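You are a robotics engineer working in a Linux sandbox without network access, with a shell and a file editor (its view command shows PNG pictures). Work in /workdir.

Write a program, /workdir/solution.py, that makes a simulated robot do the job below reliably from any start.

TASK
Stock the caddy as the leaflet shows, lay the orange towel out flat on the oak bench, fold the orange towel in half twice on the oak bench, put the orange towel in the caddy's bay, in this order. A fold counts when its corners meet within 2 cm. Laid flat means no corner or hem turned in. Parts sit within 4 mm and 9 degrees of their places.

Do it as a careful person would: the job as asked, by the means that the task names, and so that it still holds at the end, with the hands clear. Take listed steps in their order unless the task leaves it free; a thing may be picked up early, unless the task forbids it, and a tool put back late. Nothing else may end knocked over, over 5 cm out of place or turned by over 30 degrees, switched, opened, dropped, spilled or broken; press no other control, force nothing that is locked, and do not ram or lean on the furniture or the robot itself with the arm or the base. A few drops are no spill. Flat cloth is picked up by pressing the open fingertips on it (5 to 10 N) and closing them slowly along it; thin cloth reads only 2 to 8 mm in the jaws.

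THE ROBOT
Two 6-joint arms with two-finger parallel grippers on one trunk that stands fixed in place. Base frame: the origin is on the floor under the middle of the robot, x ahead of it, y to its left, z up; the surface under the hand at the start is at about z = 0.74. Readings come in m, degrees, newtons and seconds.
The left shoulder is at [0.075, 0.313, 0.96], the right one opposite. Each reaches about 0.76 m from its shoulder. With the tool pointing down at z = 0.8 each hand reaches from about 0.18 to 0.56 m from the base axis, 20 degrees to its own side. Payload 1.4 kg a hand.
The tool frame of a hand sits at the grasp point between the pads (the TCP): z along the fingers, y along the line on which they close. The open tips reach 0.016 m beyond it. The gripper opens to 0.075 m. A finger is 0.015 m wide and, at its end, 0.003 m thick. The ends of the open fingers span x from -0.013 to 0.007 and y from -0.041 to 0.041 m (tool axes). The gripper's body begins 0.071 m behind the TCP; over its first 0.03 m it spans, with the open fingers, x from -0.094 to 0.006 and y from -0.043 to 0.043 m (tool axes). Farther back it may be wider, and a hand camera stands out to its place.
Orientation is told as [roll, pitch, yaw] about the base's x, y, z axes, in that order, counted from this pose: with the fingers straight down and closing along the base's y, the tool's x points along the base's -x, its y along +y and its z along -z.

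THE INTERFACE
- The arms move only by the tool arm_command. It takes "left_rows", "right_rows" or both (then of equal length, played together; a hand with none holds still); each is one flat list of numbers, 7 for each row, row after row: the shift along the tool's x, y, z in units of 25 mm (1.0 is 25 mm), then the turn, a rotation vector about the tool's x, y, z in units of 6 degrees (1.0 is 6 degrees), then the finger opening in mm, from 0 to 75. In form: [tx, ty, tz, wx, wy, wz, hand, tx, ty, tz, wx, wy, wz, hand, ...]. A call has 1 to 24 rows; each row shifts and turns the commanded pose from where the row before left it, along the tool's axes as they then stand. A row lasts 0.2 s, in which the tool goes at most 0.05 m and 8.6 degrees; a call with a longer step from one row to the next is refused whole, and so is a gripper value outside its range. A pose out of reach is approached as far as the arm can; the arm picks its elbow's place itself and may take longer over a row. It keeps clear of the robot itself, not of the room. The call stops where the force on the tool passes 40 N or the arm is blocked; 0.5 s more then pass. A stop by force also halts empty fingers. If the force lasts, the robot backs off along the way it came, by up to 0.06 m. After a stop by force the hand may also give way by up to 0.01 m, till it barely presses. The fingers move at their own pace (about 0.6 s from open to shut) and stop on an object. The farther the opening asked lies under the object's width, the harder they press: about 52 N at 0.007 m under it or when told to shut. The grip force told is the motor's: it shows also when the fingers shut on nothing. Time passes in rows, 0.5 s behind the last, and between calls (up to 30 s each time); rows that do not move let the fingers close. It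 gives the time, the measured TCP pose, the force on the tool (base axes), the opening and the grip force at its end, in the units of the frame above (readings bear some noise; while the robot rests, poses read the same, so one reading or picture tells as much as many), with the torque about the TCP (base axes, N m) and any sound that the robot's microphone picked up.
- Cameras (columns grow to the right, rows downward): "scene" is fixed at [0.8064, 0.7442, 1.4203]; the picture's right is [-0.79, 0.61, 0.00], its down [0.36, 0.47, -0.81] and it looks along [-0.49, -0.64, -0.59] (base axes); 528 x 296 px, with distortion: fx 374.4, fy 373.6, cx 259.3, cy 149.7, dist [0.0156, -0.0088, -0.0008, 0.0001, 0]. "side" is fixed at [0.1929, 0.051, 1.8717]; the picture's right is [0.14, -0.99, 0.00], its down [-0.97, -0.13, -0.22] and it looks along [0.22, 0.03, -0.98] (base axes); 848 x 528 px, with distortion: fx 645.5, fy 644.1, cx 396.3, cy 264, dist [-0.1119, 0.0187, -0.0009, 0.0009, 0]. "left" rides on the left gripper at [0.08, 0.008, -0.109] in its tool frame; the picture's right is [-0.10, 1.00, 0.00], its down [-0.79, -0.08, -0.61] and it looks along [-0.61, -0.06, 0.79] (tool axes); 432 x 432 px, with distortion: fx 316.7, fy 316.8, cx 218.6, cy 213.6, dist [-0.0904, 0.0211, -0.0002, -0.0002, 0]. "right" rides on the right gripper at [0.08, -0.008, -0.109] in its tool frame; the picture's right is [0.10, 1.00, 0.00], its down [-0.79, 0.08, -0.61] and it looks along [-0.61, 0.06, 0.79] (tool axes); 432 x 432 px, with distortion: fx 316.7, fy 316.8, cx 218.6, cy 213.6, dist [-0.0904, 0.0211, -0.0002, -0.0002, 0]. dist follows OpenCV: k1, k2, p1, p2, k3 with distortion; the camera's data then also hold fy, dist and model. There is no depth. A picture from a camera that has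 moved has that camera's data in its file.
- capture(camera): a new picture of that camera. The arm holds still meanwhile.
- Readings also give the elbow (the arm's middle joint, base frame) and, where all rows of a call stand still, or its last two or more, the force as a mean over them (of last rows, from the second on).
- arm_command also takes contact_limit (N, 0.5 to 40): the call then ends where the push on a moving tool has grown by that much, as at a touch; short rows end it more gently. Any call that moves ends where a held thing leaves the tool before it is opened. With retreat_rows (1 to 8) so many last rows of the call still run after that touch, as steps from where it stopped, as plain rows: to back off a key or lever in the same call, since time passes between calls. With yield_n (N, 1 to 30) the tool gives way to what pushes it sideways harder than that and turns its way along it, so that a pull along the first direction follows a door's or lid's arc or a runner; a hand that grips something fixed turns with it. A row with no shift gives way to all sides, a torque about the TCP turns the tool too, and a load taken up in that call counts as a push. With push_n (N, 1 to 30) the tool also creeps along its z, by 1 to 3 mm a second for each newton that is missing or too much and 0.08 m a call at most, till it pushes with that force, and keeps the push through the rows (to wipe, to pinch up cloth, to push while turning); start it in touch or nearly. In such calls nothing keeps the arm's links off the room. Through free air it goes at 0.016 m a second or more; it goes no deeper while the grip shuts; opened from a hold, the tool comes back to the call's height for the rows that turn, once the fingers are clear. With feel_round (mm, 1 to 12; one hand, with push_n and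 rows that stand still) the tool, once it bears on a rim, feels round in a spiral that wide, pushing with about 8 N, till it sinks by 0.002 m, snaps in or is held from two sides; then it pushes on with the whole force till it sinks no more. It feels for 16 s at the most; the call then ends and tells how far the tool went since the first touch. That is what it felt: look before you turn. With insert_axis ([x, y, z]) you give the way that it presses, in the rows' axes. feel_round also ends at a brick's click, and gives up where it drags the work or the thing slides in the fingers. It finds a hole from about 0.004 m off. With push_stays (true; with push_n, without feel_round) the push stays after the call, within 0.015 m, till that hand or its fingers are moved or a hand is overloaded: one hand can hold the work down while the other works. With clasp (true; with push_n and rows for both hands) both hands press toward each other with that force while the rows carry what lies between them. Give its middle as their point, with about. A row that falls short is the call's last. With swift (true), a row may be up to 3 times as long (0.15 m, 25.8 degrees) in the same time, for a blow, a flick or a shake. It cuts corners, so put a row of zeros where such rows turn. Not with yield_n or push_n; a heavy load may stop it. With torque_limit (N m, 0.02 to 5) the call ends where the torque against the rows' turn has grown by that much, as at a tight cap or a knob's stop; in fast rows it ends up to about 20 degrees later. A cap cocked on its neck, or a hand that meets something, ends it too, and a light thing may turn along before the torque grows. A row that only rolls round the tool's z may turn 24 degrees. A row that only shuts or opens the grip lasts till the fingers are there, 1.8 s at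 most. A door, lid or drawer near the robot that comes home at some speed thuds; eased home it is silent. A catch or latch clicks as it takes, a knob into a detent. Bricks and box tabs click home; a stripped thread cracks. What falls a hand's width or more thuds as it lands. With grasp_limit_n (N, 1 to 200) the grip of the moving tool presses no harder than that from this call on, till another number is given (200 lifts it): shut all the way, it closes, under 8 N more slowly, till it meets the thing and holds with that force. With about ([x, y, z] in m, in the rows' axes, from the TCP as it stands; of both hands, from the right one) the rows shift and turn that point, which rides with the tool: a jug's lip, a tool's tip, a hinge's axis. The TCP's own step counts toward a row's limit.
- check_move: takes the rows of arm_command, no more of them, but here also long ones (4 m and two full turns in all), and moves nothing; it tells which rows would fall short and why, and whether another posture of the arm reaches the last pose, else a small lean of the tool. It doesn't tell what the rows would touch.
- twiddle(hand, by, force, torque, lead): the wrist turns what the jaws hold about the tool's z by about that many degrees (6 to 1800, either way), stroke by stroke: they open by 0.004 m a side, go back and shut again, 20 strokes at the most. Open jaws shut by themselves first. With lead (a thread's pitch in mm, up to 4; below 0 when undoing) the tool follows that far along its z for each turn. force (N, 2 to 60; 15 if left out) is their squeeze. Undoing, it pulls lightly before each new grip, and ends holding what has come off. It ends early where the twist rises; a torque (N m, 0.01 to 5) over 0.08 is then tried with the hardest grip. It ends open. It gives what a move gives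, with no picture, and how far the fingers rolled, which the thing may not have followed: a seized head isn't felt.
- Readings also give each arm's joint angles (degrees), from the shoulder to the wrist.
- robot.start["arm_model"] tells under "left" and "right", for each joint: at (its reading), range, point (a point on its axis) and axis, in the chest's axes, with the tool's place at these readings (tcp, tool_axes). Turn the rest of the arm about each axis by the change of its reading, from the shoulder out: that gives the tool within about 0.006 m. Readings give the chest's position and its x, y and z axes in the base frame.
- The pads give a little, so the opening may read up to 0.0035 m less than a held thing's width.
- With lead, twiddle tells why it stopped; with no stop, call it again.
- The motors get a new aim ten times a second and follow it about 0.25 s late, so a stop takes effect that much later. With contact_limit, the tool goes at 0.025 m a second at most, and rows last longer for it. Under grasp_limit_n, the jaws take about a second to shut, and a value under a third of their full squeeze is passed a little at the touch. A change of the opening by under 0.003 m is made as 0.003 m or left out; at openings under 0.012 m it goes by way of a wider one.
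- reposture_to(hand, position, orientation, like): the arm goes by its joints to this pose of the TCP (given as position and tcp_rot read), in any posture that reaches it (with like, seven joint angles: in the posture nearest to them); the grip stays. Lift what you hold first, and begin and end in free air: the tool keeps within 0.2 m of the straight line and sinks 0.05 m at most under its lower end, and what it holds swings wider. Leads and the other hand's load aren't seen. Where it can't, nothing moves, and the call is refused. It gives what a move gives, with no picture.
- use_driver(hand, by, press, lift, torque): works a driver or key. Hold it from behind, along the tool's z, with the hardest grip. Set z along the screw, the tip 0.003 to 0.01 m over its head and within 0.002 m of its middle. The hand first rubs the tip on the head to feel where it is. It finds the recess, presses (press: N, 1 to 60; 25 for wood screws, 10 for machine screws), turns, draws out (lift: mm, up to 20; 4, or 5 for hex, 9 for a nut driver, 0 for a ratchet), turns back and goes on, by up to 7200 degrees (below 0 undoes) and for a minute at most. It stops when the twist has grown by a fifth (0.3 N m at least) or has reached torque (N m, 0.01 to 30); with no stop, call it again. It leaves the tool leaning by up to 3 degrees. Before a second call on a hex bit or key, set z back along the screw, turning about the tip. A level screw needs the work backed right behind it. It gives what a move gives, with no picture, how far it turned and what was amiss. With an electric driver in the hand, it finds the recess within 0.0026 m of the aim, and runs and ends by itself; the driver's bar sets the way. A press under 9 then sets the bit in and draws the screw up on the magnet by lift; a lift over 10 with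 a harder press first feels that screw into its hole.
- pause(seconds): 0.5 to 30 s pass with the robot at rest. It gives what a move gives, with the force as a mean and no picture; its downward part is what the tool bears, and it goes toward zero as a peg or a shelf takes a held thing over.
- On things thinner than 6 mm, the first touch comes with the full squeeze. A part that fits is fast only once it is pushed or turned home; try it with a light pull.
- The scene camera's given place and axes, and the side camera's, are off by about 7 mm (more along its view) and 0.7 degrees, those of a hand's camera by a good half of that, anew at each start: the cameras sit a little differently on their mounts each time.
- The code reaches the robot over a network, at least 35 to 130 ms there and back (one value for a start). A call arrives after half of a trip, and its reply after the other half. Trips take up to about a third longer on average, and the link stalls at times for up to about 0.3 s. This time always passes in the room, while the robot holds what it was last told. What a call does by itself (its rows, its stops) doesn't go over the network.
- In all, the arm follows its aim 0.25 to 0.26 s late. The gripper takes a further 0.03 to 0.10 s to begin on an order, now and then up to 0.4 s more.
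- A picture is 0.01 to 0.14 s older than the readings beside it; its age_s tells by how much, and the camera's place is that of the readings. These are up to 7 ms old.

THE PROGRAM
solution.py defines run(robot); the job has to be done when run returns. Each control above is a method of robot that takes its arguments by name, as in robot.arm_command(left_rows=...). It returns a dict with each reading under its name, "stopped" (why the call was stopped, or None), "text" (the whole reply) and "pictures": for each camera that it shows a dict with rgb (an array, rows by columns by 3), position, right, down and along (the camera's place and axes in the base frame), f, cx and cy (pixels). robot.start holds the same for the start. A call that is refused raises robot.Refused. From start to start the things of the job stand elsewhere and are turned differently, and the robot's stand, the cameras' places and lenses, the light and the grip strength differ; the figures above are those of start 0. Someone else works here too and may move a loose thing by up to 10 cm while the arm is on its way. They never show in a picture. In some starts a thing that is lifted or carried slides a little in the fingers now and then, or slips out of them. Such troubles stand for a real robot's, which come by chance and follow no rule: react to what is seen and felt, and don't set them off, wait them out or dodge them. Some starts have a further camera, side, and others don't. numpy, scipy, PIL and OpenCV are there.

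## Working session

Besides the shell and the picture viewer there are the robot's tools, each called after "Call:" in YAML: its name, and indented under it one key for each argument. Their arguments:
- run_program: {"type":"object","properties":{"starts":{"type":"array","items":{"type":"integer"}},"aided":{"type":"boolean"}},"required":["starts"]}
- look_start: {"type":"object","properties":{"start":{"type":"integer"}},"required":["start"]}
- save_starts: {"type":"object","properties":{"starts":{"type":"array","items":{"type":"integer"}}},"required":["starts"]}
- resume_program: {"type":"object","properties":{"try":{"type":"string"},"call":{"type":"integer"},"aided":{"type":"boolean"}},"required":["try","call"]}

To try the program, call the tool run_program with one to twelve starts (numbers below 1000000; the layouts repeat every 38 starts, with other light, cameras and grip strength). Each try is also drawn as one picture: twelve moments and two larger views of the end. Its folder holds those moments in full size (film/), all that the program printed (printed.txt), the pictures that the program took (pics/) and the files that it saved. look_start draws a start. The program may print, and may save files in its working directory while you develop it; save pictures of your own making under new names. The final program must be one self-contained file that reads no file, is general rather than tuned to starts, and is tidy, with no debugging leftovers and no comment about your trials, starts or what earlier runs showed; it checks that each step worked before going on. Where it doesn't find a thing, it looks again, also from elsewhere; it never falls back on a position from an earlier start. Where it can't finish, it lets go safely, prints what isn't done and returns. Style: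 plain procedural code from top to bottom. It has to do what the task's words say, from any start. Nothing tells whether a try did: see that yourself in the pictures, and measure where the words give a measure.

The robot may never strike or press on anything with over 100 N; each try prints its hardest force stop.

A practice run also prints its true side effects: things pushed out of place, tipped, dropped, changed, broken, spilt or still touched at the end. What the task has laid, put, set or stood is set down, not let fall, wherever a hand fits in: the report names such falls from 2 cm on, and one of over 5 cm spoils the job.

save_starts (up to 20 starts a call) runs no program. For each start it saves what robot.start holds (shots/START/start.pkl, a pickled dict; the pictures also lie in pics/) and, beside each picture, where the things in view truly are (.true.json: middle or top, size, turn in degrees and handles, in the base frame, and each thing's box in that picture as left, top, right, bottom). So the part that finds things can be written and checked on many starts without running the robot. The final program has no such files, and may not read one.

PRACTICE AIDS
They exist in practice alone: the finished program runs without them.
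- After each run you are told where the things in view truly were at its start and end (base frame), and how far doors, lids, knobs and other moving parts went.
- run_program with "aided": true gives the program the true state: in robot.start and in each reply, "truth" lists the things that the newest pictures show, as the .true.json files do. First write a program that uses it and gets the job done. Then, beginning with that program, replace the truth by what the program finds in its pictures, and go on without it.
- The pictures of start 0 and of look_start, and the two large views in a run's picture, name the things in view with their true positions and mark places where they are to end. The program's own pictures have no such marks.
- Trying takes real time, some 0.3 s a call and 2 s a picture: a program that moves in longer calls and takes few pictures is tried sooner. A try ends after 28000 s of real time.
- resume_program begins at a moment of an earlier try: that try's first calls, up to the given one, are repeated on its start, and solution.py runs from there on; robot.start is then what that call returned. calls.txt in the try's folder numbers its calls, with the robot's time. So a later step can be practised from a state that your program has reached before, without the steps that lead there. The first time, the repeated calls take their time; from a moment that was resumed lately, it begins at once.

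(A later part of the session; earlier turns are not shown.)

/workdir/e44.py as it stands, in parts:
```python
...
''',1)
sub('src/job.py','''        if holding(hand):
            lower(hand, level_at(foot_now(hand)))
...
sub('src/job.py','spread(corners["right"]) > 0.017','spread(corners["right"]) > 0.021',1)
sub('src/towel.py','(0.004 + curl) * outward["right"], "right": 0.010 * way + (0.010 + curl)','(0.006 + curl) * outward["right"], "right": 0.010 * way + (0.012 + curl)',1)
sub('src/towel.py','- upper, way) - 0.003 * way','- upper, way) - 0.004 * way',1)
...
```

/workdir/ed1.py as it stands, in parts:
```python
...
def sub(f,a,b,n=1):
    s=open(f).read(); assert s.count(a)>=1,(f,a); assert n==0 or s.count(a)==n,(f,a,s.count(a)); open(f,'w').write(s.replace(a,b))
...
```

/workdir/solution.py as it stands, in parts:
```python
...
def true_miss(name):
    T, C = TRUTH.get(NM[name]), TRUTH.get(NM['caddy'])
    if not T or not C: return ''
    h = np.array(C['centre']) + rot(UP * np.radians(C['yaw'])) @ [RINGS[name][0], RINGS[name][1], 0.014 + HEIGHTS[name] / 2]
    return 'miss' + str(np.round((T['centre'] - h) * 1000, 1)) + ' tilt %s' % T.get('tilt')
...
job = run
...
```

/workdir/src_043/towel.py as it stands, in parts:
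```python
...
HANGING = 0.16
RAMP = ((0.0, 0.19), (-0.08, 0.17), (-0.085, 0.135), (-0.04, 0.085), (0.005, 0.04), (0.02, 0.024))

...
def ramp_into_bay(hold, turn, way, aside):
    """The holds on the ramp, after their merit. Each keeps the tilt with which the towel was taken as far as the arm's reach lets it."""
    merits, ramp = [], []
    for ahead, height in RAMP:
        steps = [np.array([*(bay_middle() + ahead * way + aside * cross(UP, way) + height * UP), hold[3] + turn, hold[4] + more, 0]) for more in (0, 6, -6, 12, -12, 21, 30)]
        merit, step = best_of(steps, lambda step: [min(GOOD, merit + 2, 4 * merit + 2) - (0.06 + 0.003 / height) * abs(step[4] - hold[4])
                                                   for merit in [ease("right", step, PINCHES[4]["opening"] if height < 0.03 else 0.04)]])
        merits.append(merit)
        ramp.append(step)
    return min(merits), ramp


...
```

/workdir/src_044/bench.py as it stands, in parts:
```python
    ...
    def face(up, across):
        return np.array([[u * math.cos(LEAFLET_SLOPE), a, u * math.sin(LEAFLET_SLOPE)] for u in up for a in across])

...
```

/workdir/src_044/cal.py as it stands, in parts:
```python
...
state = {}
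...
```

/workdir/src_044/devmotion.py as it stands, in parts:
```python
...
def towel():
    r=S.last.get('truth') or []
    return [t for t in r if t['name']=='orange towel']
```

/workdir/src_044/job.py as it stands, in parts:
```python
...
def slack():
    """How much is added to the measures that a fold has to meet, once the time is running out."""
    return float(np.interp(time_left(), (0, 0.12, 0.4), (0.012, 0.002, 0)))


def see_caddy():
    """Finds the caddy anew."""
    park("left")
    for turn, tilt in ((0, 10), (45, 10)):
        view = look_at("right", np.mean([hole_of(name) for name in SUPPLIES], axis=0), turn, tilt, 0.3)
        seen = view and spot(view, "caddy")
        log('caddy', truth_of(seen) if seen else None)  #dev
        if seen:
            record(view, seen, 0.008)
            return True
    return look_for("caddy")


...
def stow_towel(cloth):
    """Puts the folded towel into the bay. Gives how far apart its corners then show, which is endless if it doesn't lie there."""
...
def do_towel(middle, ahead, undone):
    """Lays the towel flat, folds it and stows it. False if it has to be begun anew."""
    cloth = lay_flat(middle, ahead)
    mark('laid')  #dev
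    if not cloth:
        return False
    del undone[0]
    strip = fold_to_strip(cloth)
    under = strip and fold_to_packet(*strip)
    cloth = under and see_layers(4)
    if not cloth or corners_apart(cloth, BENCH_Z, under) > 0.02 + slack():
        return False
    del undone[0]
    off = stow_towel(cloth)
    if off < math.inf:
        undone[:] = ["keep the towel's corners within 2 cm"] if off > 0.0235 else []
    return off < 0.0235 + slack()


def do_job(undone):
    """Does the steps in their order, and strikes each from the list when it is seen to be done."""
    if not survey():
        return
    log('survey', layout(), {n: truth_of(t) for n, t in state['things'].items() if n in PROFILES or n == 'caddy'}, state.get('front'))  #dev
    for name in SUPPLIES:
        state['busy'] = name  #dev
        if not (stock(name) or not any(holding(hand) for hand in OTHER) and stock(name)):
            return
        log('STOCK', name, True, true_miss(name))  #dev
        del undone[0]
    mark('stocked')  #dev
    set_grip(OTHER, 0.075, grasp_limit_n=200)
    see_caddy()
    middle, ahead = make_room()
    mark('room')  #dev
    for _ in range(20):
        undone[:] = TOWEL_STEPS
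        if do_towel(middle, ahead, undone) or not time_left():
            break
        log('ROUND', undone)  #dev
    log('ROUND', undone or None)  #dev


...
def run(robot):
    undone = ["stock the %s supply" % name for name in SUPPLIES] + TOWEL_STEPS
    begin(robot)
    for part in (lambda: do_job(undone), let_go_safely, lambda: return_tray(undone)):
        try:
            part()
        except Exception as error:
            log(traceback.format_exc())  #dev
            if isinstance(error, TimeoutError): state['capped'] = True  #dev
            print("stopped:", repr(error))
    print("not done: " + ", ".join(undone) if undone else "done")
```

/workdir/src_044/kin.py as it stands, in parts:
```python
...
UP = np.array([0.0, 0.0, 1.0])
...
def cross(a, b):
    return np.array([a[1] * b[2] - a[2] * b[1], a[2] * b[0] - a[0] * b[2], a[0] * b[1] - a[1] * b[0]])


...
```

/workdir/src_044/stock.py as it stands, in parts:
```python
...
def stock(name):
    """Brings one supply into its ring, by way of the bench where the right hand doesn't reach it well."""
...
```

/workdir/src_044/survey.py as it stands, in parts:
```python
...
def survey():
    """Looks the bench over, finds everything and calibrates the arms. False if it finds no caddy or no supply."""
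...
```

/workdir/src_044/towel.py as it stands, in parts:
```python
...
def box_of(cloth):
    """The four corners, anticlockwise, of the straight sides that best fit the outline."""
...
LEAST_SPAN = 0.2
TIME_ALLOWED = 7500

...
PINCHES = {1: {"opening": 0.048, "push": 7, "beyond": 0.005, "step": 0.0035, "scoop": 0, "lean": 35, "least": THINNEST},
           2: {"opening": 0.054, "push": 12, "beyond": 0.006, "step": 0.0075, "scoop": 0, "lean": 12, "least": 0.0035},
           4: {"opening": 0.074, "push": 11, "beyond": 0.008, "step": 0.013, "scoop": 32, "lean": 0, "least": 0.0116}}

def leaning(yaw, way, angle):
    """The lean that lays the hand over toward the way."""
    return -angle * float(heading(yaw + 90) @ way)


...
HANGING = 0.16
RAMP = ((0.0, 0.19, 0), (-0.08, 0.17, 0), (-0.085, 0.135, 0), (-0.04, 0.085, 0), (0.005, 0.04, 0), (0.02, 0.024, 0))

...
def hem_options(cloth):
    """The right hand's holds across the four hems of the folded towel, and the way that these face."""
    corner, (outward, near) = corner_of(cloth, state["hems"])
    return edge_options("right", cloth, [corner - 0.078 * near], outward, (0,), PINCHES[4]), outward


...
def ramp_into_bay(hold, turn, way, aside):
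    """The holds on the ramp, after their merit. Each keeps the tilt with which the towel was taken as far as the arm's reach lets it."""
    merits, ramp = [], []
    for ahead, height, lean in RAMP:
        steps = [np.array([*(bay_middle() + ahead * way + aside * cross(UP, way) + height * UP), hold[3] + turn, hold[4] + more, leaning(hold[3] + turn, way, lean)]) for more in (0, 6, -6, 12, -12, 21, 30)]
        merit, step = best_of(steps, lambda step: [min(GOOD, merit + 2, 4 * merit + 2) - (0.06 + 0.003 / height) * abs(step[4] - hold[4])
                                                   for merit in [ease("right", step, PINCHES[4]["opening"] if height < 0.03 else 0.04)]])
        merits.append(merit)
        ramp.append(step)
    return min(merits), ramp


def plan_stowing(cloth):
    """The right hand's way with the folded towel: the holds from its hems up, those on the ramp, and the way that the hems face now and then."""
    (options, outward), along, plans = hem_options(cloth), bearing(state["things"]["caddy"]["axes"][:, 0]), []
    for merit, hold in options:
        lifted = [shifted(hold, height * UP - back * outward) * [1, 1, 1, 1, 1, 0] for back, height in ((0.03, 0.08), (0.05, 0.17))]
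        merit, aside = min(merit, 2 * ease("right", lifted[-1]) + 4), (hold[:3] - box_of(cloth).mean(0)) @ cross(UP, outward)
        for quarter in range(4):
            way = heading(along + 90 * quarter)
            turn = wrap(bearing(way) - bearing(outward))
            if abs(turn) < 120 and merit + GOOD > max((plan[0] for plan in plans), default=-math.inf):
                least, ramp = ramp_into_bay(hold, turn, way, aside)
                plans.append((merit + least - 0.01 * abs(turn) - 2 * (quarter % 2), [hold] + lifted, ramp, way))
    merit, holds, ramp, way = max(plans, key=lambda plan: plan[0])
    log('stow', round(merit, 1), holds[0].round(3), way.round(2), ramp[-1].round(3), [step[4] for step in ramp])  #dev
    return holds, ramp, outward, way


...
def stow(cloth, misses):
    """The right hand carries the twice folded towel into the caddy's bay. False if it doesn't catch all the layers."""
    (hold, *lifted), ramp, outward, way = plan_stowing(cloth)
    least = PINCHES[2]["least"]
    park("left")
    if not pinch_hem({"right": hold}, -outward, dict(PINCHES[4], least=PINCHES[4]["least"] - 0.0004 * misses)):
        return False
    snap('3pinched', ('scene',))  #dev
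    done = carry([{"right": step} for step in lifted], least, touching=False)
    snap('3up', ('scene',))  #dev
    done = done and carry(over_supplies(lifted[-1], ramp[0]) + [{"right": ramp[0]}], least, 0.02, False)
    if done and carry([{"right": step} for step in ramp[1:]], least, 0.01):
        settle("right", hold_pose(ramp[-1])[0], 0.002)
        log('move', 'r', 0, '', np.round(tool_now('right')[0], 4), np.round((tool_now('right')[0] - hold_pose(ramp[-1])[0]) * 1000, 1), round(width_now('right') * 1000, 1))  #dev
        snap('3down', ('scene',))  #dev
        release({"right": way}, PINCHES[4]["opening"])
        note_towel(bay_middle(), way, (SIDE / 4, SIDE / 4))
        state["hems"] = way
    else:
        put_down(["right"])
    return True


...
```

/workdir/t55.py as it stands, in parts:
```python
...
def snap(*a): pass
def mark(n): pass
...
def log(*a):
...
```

```bash
cd /workdir; cat > e45.py <<'EOF'
exec(open('ed1.py').read())
T, J = 'src/towel.py', 'src/job.py'
sub(T, "RAMP = ((0.0, 0.19, 0), (-0.08, 0.17, 0), (-0.085, 0.135, 0), (-0.04, 0.085, 0), (0.005, 0.04, 0), (0.02, 0.024, 0))",
       "RAMP = ((0.0, 0.19), (-0.08, 0.17), (-0.085, 0.135), (-0.04, 0.085), (0.005, 0.04), (0.02, 0.024))")
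sub(T, "for ahead, height, lean in RAMP:", "for ahead, height in RAMP:")
sub(T, "hold[4] + more, leaning(hold[3] + turn, way, lean)]) for more", "hold[4] + more, 0]) for more")
sub(T, '''"""The right hand's holds across the four hems of the folded towel, and the way that these face."""''',
       '''"""The right hand's holds across the four hems of the folded towel, best toward their loose corners, and the way that the hems face."""''')
sub(T, "[corner - 0.078 * near], outward, (0,), PINCHES[4])", "corner - np.outer((0.05, 0.064, 0.078), near), outward, (0,), PINCHES[4])")
sub(T, "(hold[:3] - box_of(cloth).mean(0)) @ cross(UP, outward)", "0.8 * (hold[:3] - box_of(cloth).mean(0)) @ cross(UP, outward)")
sub(T, '"least": 0.0116}}', '"least": 0.0122}}')
sub(T, 'least=PINCHES[4]["least"] - 0.0004 * misses))', 'least=PINCHES[4]["least"] - 0.0004 * misses - slack() / 6))')
sub(T, "TIME_ALLOWED = 7500", "TIME_ALLOWED = 1650")
sub(J, '''    if not cloth:
        return False
    del undone[0]
    strip''', '''    if not cloth:
        return False
    strike(undone)
    strip''')
sub(J, '''        return False
    del undone[0]
    off = stow_towel(cloth)
    if off < math.inf:
''', '''        return False
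    strike(undone)
    off = stow_towel(cloth)
    if off < math.inf:
        print("the towel lies in the bay, its corners show %.0f mm apart" % (1000 * off))
''')
sub(J, '''true_miss(name))  #dev
        del undone[0]''', '''true_miss(name))  #dev
        strike(undone)''')
sub(J, '''def see_caddy():''', '''def strike(undone):
    print("done after %d s: %s" % (state["reply"]["time"], undone.pop(0)))


def see_caddy():''')
sub(J, '''"not done: " + ", ".join(undone) if undone else "done")''', '''"not done: " + ", ".join(undone) if undone else "all done")''')
EOF
python e45.py; cat ed1.py
cat > mkfinal.sh <<'EOF'
cat src/kin.py src/cam.py src/see.py prof.py src/see2.py src/cal.py src/bench.py src/move.py src/survey.py src/stock.py src/towel.py src/job.py | grep -v '#dev' > solution.py; python -m py_compile solution.py
EOF
sh mkfinal.sh; python chk.py solution.py | head -5; wc solution.py; head -30 solution.py; grep -n '#' solution.py | cut -c1-200; grep -n 'log(\|snap(\|mark(\|traceback\|pickle\|open(\|truth' solution.py | cut -c1-160
```

```text
import re
def sub(f,a,b,n=1):
    s=open(f).read(); assert s.count(a)>=1,(f,a); assert n==0 or s.count(a)==n,(f,a,s.count(a)); open(f,'w').write(s.replace(a,b))
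def cut(f,a,b,new=''):
    s=open(f).read(); i=s.index(a); j=s.index(b,i+1) if b else len(s); open(f,'w').write(s[:i]+new+s[j:])
undefined []
unused []
joints_for undef [] unused [] shadows ['side', 'z']
pose_for undef [] unused [] shadows ['side', 'direction', 'z', 'y', 'x']
project undef [] unused [] shadows ['x', 'y']
  2744  18635 141846 solution.py
import functools
import math
import re
import numpy as np
import cv2
from scipy.spatial.transform import Rotation
from scipy import ndimage

# ---------------------------------------------------------------- geometry of the robot

BENCH_Z = 0.74
UP = np.array([0.0, 0.0, 1.0])
TOOL_DOWN = np.diag([-1.0, 1.0, -1.0])
ARM_BASE = {"left": np.array([0.06, 0.3, 0.96]), "right": np.array([0.06, -0.3, 0.96])}
OTHER = {"left": "right", "right": "left"}
SHOULDER_OUT, UPPER_ARM, FOREARM, FOREARM_BEND = 0.02, 0.264, 0.2523, 13.76
WRIST_LINK, WRIST_TO_TCP = 0.0736, np.array([0.044, 0.0, 0.1667])
JOINT_LOW = np.array([-140.0, -80.0, 37.0, -86.0, 10.0, -113.0])
JOINT_HIGH = np.array([140.0, 110.0, 165.0, 86.0, 170.0, 113.0])


def unit(v):
    v = np.asarray(v, float)
    return v / (np.linalg.norm(v) + 1e-12)


def cross(a, b):
    return np.array([a[1] * b[2] - a[2] * b[1], a[2] * b[0] - a[0] * b[2], a[0] * b[1] - a[1] * b[0]])


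9:# ---------------------------------------------------------------- geometry of the robot
100:# ---------------------------------------------------------------- cameras
101:# A view is a dict: rgb, K, dist, and the camera's place t and axes R (columns right, down, along).
143:# ---------------------------------------------------------------- colours
144:# Pictures are balanced so that oak has one standard tint. Ranges: hue (OpenCV), saturation, value.
194:# ---------------------------------------------------------------- shapes of the things
195:# Each supply is a turned shape: rows of height, radius (mm) and the colour of the band that ends there.
208:# The caddy's rings: middle and mid radius in the caddy's own frame.
438:# ---------------------------------------------------------------- calibration
439:# The readings come from the motors. Each arm has nineteen unknowns, fitted to all that the cameras saw:
440:# six joint offsets and a twist of the hand (degrees), shifts of the hand and of the whole arm (mm),
441:# and the turn (degrees) and shift (mm) of its camera on the mount.
613:# ---------------------------------------------------------------- the bench, the tray and the leaflet
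690:# ---------------------------------------------------------------- moving
691:# Rows are steps from the commanded pose, which is kept in state["aim"]. Friction holds each joint back by its
692:# lag, so the aim leads by that much along the way the joint last turned.
870:# ---------------------------------------------------------------- keeping clear
1061:# ---------------------------------------------------------------- finding things
1065:# Places (x, y to the hand's own side, z, yaw to that side, tilt) from which the two hands look over the bench.
1262:# ---------------------------------------------------------------- stocking the caddy
1264:# Heights above its foot at which each supply may be gripped, the best first.
1665:# ---------------------------------------------------------------- seeing the towel
1856:# ---------------------------------------------------------------- handling cloth
1857:# A hold is where the fingertips touch the cloth and how the hand is turned: x, y, z, yaw, tilt and lean.
1858:# The tilt keeps both fingertips level; the lean raises the left one.
2094:# ---------------------------------------------------------------- making room
2171:# ---------------------------------------------------------------- laying flat
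2172:# Two corners are pinched, and the towel is hung from them, drawn taut and led down a slope, so that its free end lands
2173:# first. From a heap that leaves a hem straight, and hung by a whole hem the towel lies flat.
2352:# ---------------------------------------------------------------- folding
2353:# A hem is pinched across, with the outer finger on the bench just beyond it, so that only a curl stands in the jaws.
2354:# It is carried over in an arc, and the hand leans on to lay that curl out flat.
2357:# The three legs of a hem's way: rows of the part of the way and the height above its end.
2359:# By the number of layers: the opening, the push, how far beyond the hem the outer fingertip stands and how much lower than the inner one,
2360:# how far the hand leans over as it closes and as it lays the hem down, and the least that the shut jaws read when they hold all the layers.
2488:# ---------------------------------------------------------------- stowing
2489:# The folded towel is pinched across the side where its four hems lie, so that none of them can slide. It hangs from there,
2490:# is carried over the supplies and led down a ramp into the bay, so that its last fold lands first.
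2596:# ---------------------------------------------------------------- the job
174:    warm, deep = np.log(red / green), np.log(green / blue)
1674:    shade = np.log(cv2.GaussianBlur(view["colour"][..., :2].sum(-1), (0, 0), 1.0) + 20)
1826:    score = corner_score(cv2.GaussianBlur(sample(np.log(view["colour"][..., :2].sum(-1) + 20), pixels), (0, 0), 1.2), inside)[60:, 60:]
```

```bash
cd /workdir; cat t55.py; cat t77.py; cat src/survey.py src/stock.py | grep -n '#dev' | cut -c1-220; cat src/cal.py src/see*.py src/bench.py src/cam.py src/kin.py | grep -n '#dev' | cut -c1-200
```

```text
exec(open('t38.py').read().split('\nif __name__')[0])
exec(open('src/job.py').read())
import pickle
SL=[];OUT=[];VAR=dict(stroke=0.03,trims=0)
def snap(*a): pass
def mark(n): pass
def extra(): return ''
def keep(*a): pass
def log(*a):
    if a[0]=='station':
        if 'stow' in OUT[-1] and a[2]['r'][2]>.95: OUT.append(' stow:%d,%d,%d'%(a[2]['r'][2]*1000,*a[2]['r'][3:5]))
        SL.append(a[1])
        if a[1]<-2 and os.environ.get('V'): print('   ',OUT[-1],*a[1:])
    if a[0]=='far' and a[1]<0 and os.environ.get('V'): print('   ',a)
    if a[0] in('far',): OUT.append(' f1 %d'%round(a[1]))
    if a[0]=='fold2': OUT.append(' f2 '+'/'.join('%d'%round(p[0]) for p in a[2]))
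    if a[0]=='stow': OUT.append(' stow %d yaw%d t%d/%d way%d'%(round(a[1]),a[2][3],a[2][4],a[4][4],bearing(a[3]))+str([int(t) for t in a[5]]))
    if a[0]=='trim': OUT.append(' trim '+'/'.join('%d'%round(p[0]) for p in a[-1]))
    if a[0]=='closed' and a[6]: OUT.append(' sc%d'%a[6])
    if a[0]=='straddle': OUT.append(' straddle %d t%d'%(a[1],a[2][4]))
    if a[0]=='open strip': OUT.append(' os %d'%a[1])
    if a[0]=='unfold': OUT.append(' uf '+'/'.join('%d'%round(p[0]) for p in a[1]))
    if a[0]=='shove': OUT.append(' SHOVE'+a[1][0])
    if a[0]=='travel' and state['held']['right']: OUT.append(' lift%d'%(a[2]*100))
    if a[0]=='travel' and a[3]<-0.004: OUT.append(' TR%s%d'%(a[1],a[3]*1000))
    if a[0] in('IN THE WAY','PUT DOWN','PINCH FAILED','draw out'): OUT.append(' '+a[0])
def true_corners(): return ''
def fake(middle,ahead,half):
    span=np.arange(-0.32,0.32,FINE); P=np.stack(np.broadcast_arrays(middle[0]+span[:,None],middle[1]+span[None,:],CLOTH_Z),-1)
    m=((np.abs((P-middle)@ahead)<half[0]+.002)&(np.abs((P-middle)@cross(UP,ahead))<half[1]+.002)).astype(np.float32)
    g=globals(); old={k:g[k] for k in('project','sample','colour_mask','dark_lines')}
    g.update(project=lambda *a:0,sample=lambda im,p:im,colour_mask=lambda *a:m,dark_lines=lambda v:m*0)
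    c=cloth_map([{'clear':m*0+1}],middle); g.update(old); return c
class Robot:
    def __init__(s):
        s.pose={h:(np.array([.29,SIDES[h]*.39,.97]),tool_axes(0)) for h in OTHER}; s.w={h:.075 for h in OTHER}; s.t=0; s.shut=.004; s.calls=0
    def reply(s):
        r={'stopped':None,'time':s.t,'text':''}
        for h,(p,R) in s.pose.items():
            p=p+max(0,.7415-true_pose(h,joints_for(h,p,R))[0][2]+.016)*UP
            r.update({h+'_position':p,h+'_tcp_rot':Rotation.from_matrix(R@TOOL_DOWN.T).as_euler('xyz',degrees=True),h+'_grip_width':s.w[h],h+'_contact_force':[0,0,0]})
        return r
    def arm_command(s,grasp_limit_n=None,**k):
        assert len({len(v) for v in k.values()})==1
        for name,rows in k.items():
            h=name[:-5]; rows=np.reshape(rows,(-1,7)); assert len(rows)<=24 and np.isfinite(rows).all()
            for r in rows:
                assert np.linalg.norm(r[:3])<=2 and np.linalg.norm(r[3:6])*6<=8.6 and 0<=r[6]<=75,r
                p,R=s.pose[h]; s.pose[h]=p+R@r[:3]*.025,R@rot(np.radians(r[3:6]*6)); s.w[h]=max(s.shut,r[6]/1000)
        s.t+=len(rows)*.2+.7; s.calls+=1; return s.reply()
LAG=LAG*0
look=lambda h:None
edge_shift=lambda *a:0
see_tray=lambda:True
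def slide_tray(g): state['things']['tray']['at']=g
def layout(): return S
def part(name):
    for h in OTHER: park(h)
    OUT.append('%s/%d'%(name,round(min(SL))) if SL else name); SL.clear()
for S in map(int,sys.argv[1:]):
    setup(S); state['refused']={h:[] for h in OTHER}; t0=time.time(); del state['things']['towel']; OUT.clear()
    R=state['robot']=Robot(); state.update(reply=R.reply(),refused={h:[] for h in OTHER},loose={h:np.zeros(6) for h in OTHER},way={h:np.zeros(6) for h in OTHER},held={h:None for h in OTHER},grip={h:75. for h in OTHER}); state['aim']={h:read_pose(h) for h in OTHER}
    middle,ahead=make_room()
    OUT.append('%2d f%.2f (%.3f %5.2f %3d) r%d%s'%(S,state['front'],*middle[:2],bearing(ahead),1000*gaps(patch_points(middle,ahead),('bench','towel','leaflet')).min(),'T'*('tray home' in state)))
    c=fake(middle,ahead,(.155,.155)); note_towel(middle,ahead)
    for held in (0*ahead,6*ahead)*(not os.environ.get('Q')):
        holds,way=plan_laying(c,15,held,[],ahead,.05,.008); hang_and_lay(pinch(holds,.05,8,np.zeros(3),THINNEST),way,middle,ahead,.05); part(' lay%d'%bearing(way))
    OUT.append(' %d'%(1000*(slope_to(middle,-ahead)[0]-slope_to(middle,-ahead)[-1])[0]))
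    if not os.environ.get('Q'): fold_once(c,0); part('')
    left=cross(UP,ahead)
    c=fake(middle-.0775*ahead,ahead,(.0775,.155)); R.shut=.008
    note_towel(c['middle'],ahead,(.0775,.155))
    for h,w in (('right',-90),('left',180)):
        k,ways=corner_of(c,heading(w)); OUT.append(' lk%d'%(lookout(h,k-.008*ways.sum(0),0,-22,.21) is not None))
    cs={h:[corner_of(c,heading(w))[0]+.011*UP]*4 for h,w in (('right',-90),('left',180))}
    under=fold_again(c,cs,0); part('')
    c=fake(middle-.0775*ahead-.0775*cross(UP,ahead),ahead,(.0775,.0775)); note_towel(c['middle'],ahead,(.0775,.0775))
    k,ways=corner_of(c,state['hems']); OUT.append(' lk%d'%(lookout('right',k-.008*ways.sum(0),0,-22,.21) is not None))
    R.shut=.016
    m=hem_options(c)[0][0][0]; OUT.append(' hem%.0f'%m)
    if m<2: shove(c); c=fake(c['middle']+[0,.09,0],ahead,(.0775,.0775))
    stow(c,0); part('')
    c=fake(bay_middle(),state['hems'],(.0775,.0775)); R.shut=.008
    k,ways=corner_of(c,state['hems']); OUT.append(' lk%d'%(lookout('right',k-.008*ways.sum(0),0,-22,.21) is not None))
    if os.environ.get('X'):
        R.shut=.004; open_strip(fake(middle-.0775*ahead,ahead,(.0775,.155)),middle,ahead); part(' open')
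        draw_out(fake(bay_middle(),state['hems'],(.0775,.0775)),45,middle,.05,.008); part('')
    if S%4==0 and not os.environ.get('Q'):
        draw_out(c,45,middle,.05,.008); part(''); put_down(['left','right'])
    print(''.join(OUT),'%.0fs'%(time.time()-t0),flush=True)
exec(open('lib2.py').read())
import tt,sys,os,time
def scene(s):
    D=load('012_start1'); T=tt.truth(s); th={}
    state['unknowns']={h:np.zeros(19) for h in OTHER}; state['stocked']=[]; state['refused']={h:[] for h in OTHER}
    for n in SUPPLIES: th[n]=standing(n,np.array(T[NM[n]]['centre'])-UP*HEIGHTS[n]/2)
    c=T[NM['caddy']]; th['caddy']=dict(name='caddy',at=np.array([*c['centre'][:2],CADDY_TOP]),axes=rot(UP*np.radians(c['yaw'])))
    c=T[NM['tray']]; th['tray']=dict(name='tray',at=np.array([*c['centre'][:2],BENCH_Z]),axes=rot(UP*np.radians(c['yaw'])))
    c=T[NM['towel']]; th['towel']=dict(name='towel',at=np.array([c['centre'][0]+.011,c['centre'][1]-.008,BENCH_Z]),axes=rot(UP*.238),half=np.array([.108,.113]),top=.795)
    if os.path.exists(f'runs/012_start{s}') and s!=10: th['leaflet']=L(f'012_start{s}')['state']['things']['leaflet']
    elif 'caddy leaflet' in T:
        c=T['caddy leaflet']; A=rot(UP*np.radians(c['yaw']+90)); th['leaflet']=dict(name='leaflet',at=np.array([*c['centre'][:2],BENCH_Z])-0.0965*A[:,0],axes=A)
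    state['things']=th; state['front']=T['oak bench']['top'][0]-0.39
if os.environ.get("NT"): to_trunk=lambda p:1
if 1:
  for s in map(int,sys.argv[1:]):
    scene(s); o=[]; t0=time.time()
    for n in SUPPLIES:
        at,hole=state['things'][n]['at'],hole_of(n)-0.022*UP; best=(-99,0,0,0)
        for place in handover_spots(n)[:3]:
            a=plan_grip('left',n,at,place); b=plan_grip('right',n,place,hole)
            if min(a[0],b[0])>best[0]: best=(min(a[0],b[0]),a[0],b[0],math.degrees(math.asin(-b[1][0][1][2,0])))
            if best[0]>4: break
        o.append('%s %.0f/%.0f@%.0f'%(n[:2],*best[1:])); state['stocked'].append(n); place_stocked()
    print(s,'L' if 'leaflet' in state['things'] else '-',' '.join(o),'%.0fs'%(time.time()-t0),flush=True)
86:            log('UPDATE', name, truth_of(seen), known and np.round(known['at'], 3))  #dev
268:                log_plan = (tilt, height, round(here[0], 1), round(there[0], 1), round(own_gap, 4))  #dev
269:    log('plan', hand, name, round(best[0], 1), log_plan if best[1] else None)  #dev
290:    log('carried', held["name"], truth_of(expected), 'tool', np.round(np.degrees(rotvec(expected['axes']))[:2]), round(width_now(hand) * 1000, 1))  #dev
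300:    log('held', hand, held["name"], None if best is None else (round(best[1]["match"], 2), np.round((best[1]["at"] - expected["at"]) * 1000, 1)), truth_of(best[1]) if best else '')  #dev
318:        log('pick', name, truth_of(seen) if seen else None)  #dev
344:    log('again', name, truth_of(again) if again else None)  #dev
359:    log('gripped', name, width_now(hand))  #dev
422:    log('down', name, np.round((foot_now(hand) - foot) * 1000, 1))  #dev
427:    log('stood', name, truth_of(seen) if seen else None)  #dev
446:    log('in', np.round((foot_now(hand) - hole) * 1000, 1), count)  #dev
453:    log('feel', np.round((foot_now(hand) - hole) * 1000, 1), state['reply'][hand + '_contact_force'], state['reply']['stopped'], extra())  #dev
466:    log('hover', name, truth_of(caddy) if caddy else None)  #dev
475:        log('rim', name, round(rise * 1000, 1), np.round((foot_now(hand) - hole) * 1000, 1), true_miss(name))  #dev
512:    log('floor', name, np.round((foot_now(hand) - hole) * 1000, 1))  #dev
530:        log('left in', name, true_miss(name), seen and (round(seen['match'], 2), round(seen['whole'], 2), np.round((seen["at"] - hole_of(name)) * 1000, 1)))  #dev
549:                    log('found', name, truth_of(seen))  #dev
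615:                log('ASIDE', name, hand)  #dev
620:                log('LOST', name, hand, state['reply']['text'][:300])  #dev
```

```bash
cd /workdir; python - <<'EOF'
s=open('src/kin.py').read()
if not s.startswith('"""'):
    open('src/kin.py','w').write('''"""Stocks the caddy, lays the orange towel flat, folds it in half twice and puts it in the caddy's bay.

Everything is found with the two hand cameras, and each step is looked at before the next is begun."""

'''+s)
import glob
for f in 'kin cam see see2 cal bench move survey stock towel job'.split():
    L=open('src/%s.py'%f).read().split('\n')
    for i,l in enumerate(L):
        if '#dev' in l:
            ind=len(l)-len(l.lstrip())
            nxt=next((m for m in L[i+1:] if m.strip() and '#dev' not in m),'')
            if l.lstrip().startswith(('if ','for ','else','elif')) and nxt.lstrip().startswith(('else','elif')) and len(nxt)-len(nxt.lstrip())==ind: print('CHECK',f,i,l)
            if not l.lstrip().startswith(('log(','snap(','mark(')): print(f,i,l.strip()[:110])
EOF
sh mkfinal.sh; python chk.py solution.py | head -2; (Q=1 timeout 50 python t55.py 5 22 & Q=1 timeout 50 python t55.py 11 30; wait); cp solution.py final_045.py; cp -r src src_045
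```

```text
move 181 keep(view, picture)  #dev
stock 65 log_plan = (tilt, height, round(here[0], 1), round(there[0], 1), round(own_gap, 4))  #dev
towel 121 CLOTHS.append(cloth); log('cloth', round(cloth['area'] / SIDE ** 2, 3), cloth['unseen'], cloth['middle'].round
towel 374 for hand in holds: log('closed', hand, np.round((hold_now(hand) - holds[hand]) * [1000, 1000, 1000, 1, 1, 1], 
towel 791 if most: snap('over' if most > 0.02 else 'low', ('scene',))  #dev
job 112 state['busy'] = name  #dev
job 162 if isinstance(error, TimeoutError): state['capped'] = True  #dev
undefined []
unused []
11 f0.17 (0.390  0.08   0) r48T 320 lk1 lk1 f2 7/-68/6 lk1 hem3 stow 7 yaw0 t0/0 way-4[0, 0, 0, 0, 0, 0] sc32/5 lk1 7s
 5 f0.27 (0.434  0.12   0) r50T 321 lk1 lk1 f2 8/-93/6 lk1 hem6 stow 10 yaw0 t18/18 way-158[18, 30, 24, 18, 18, 18] sc32/5 lk1 8s
22 f0.27 (0.448  0.13   0) r46T 325 lk1 lk1 f2 8/-93/6 lk1 hem6 stow 11 yaw0 t12/12 way-1[12, 12, 12, 12, 12, 12] sc32/5 lk1 8s
30 f0.17 (0.404  0.05   0) r49T 318 lk1 lk1 f2 8/-27/6 lk1 hem6 stow 8 yaw0 t6/12 way160[12, 27, 27, 18, 12, 12] sc32/5 lk1 9s
```

```bash
cd /workdir; sed -i 's/^TIME_ALLOWED = 1650/TIME_ALLOWED = 1700/' src/towel.py; sh mkfinal.sh; grep -n 'TIME_ALLOWED' solution.py; cp solution.py final_045.py; cp src/towel.py src_045/
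```

```text
2181:TIME_ALLOWED = 1700
2326:    return max(0.0, 1 - state["reply"]["time"] / TIME_ALLOWED)
```

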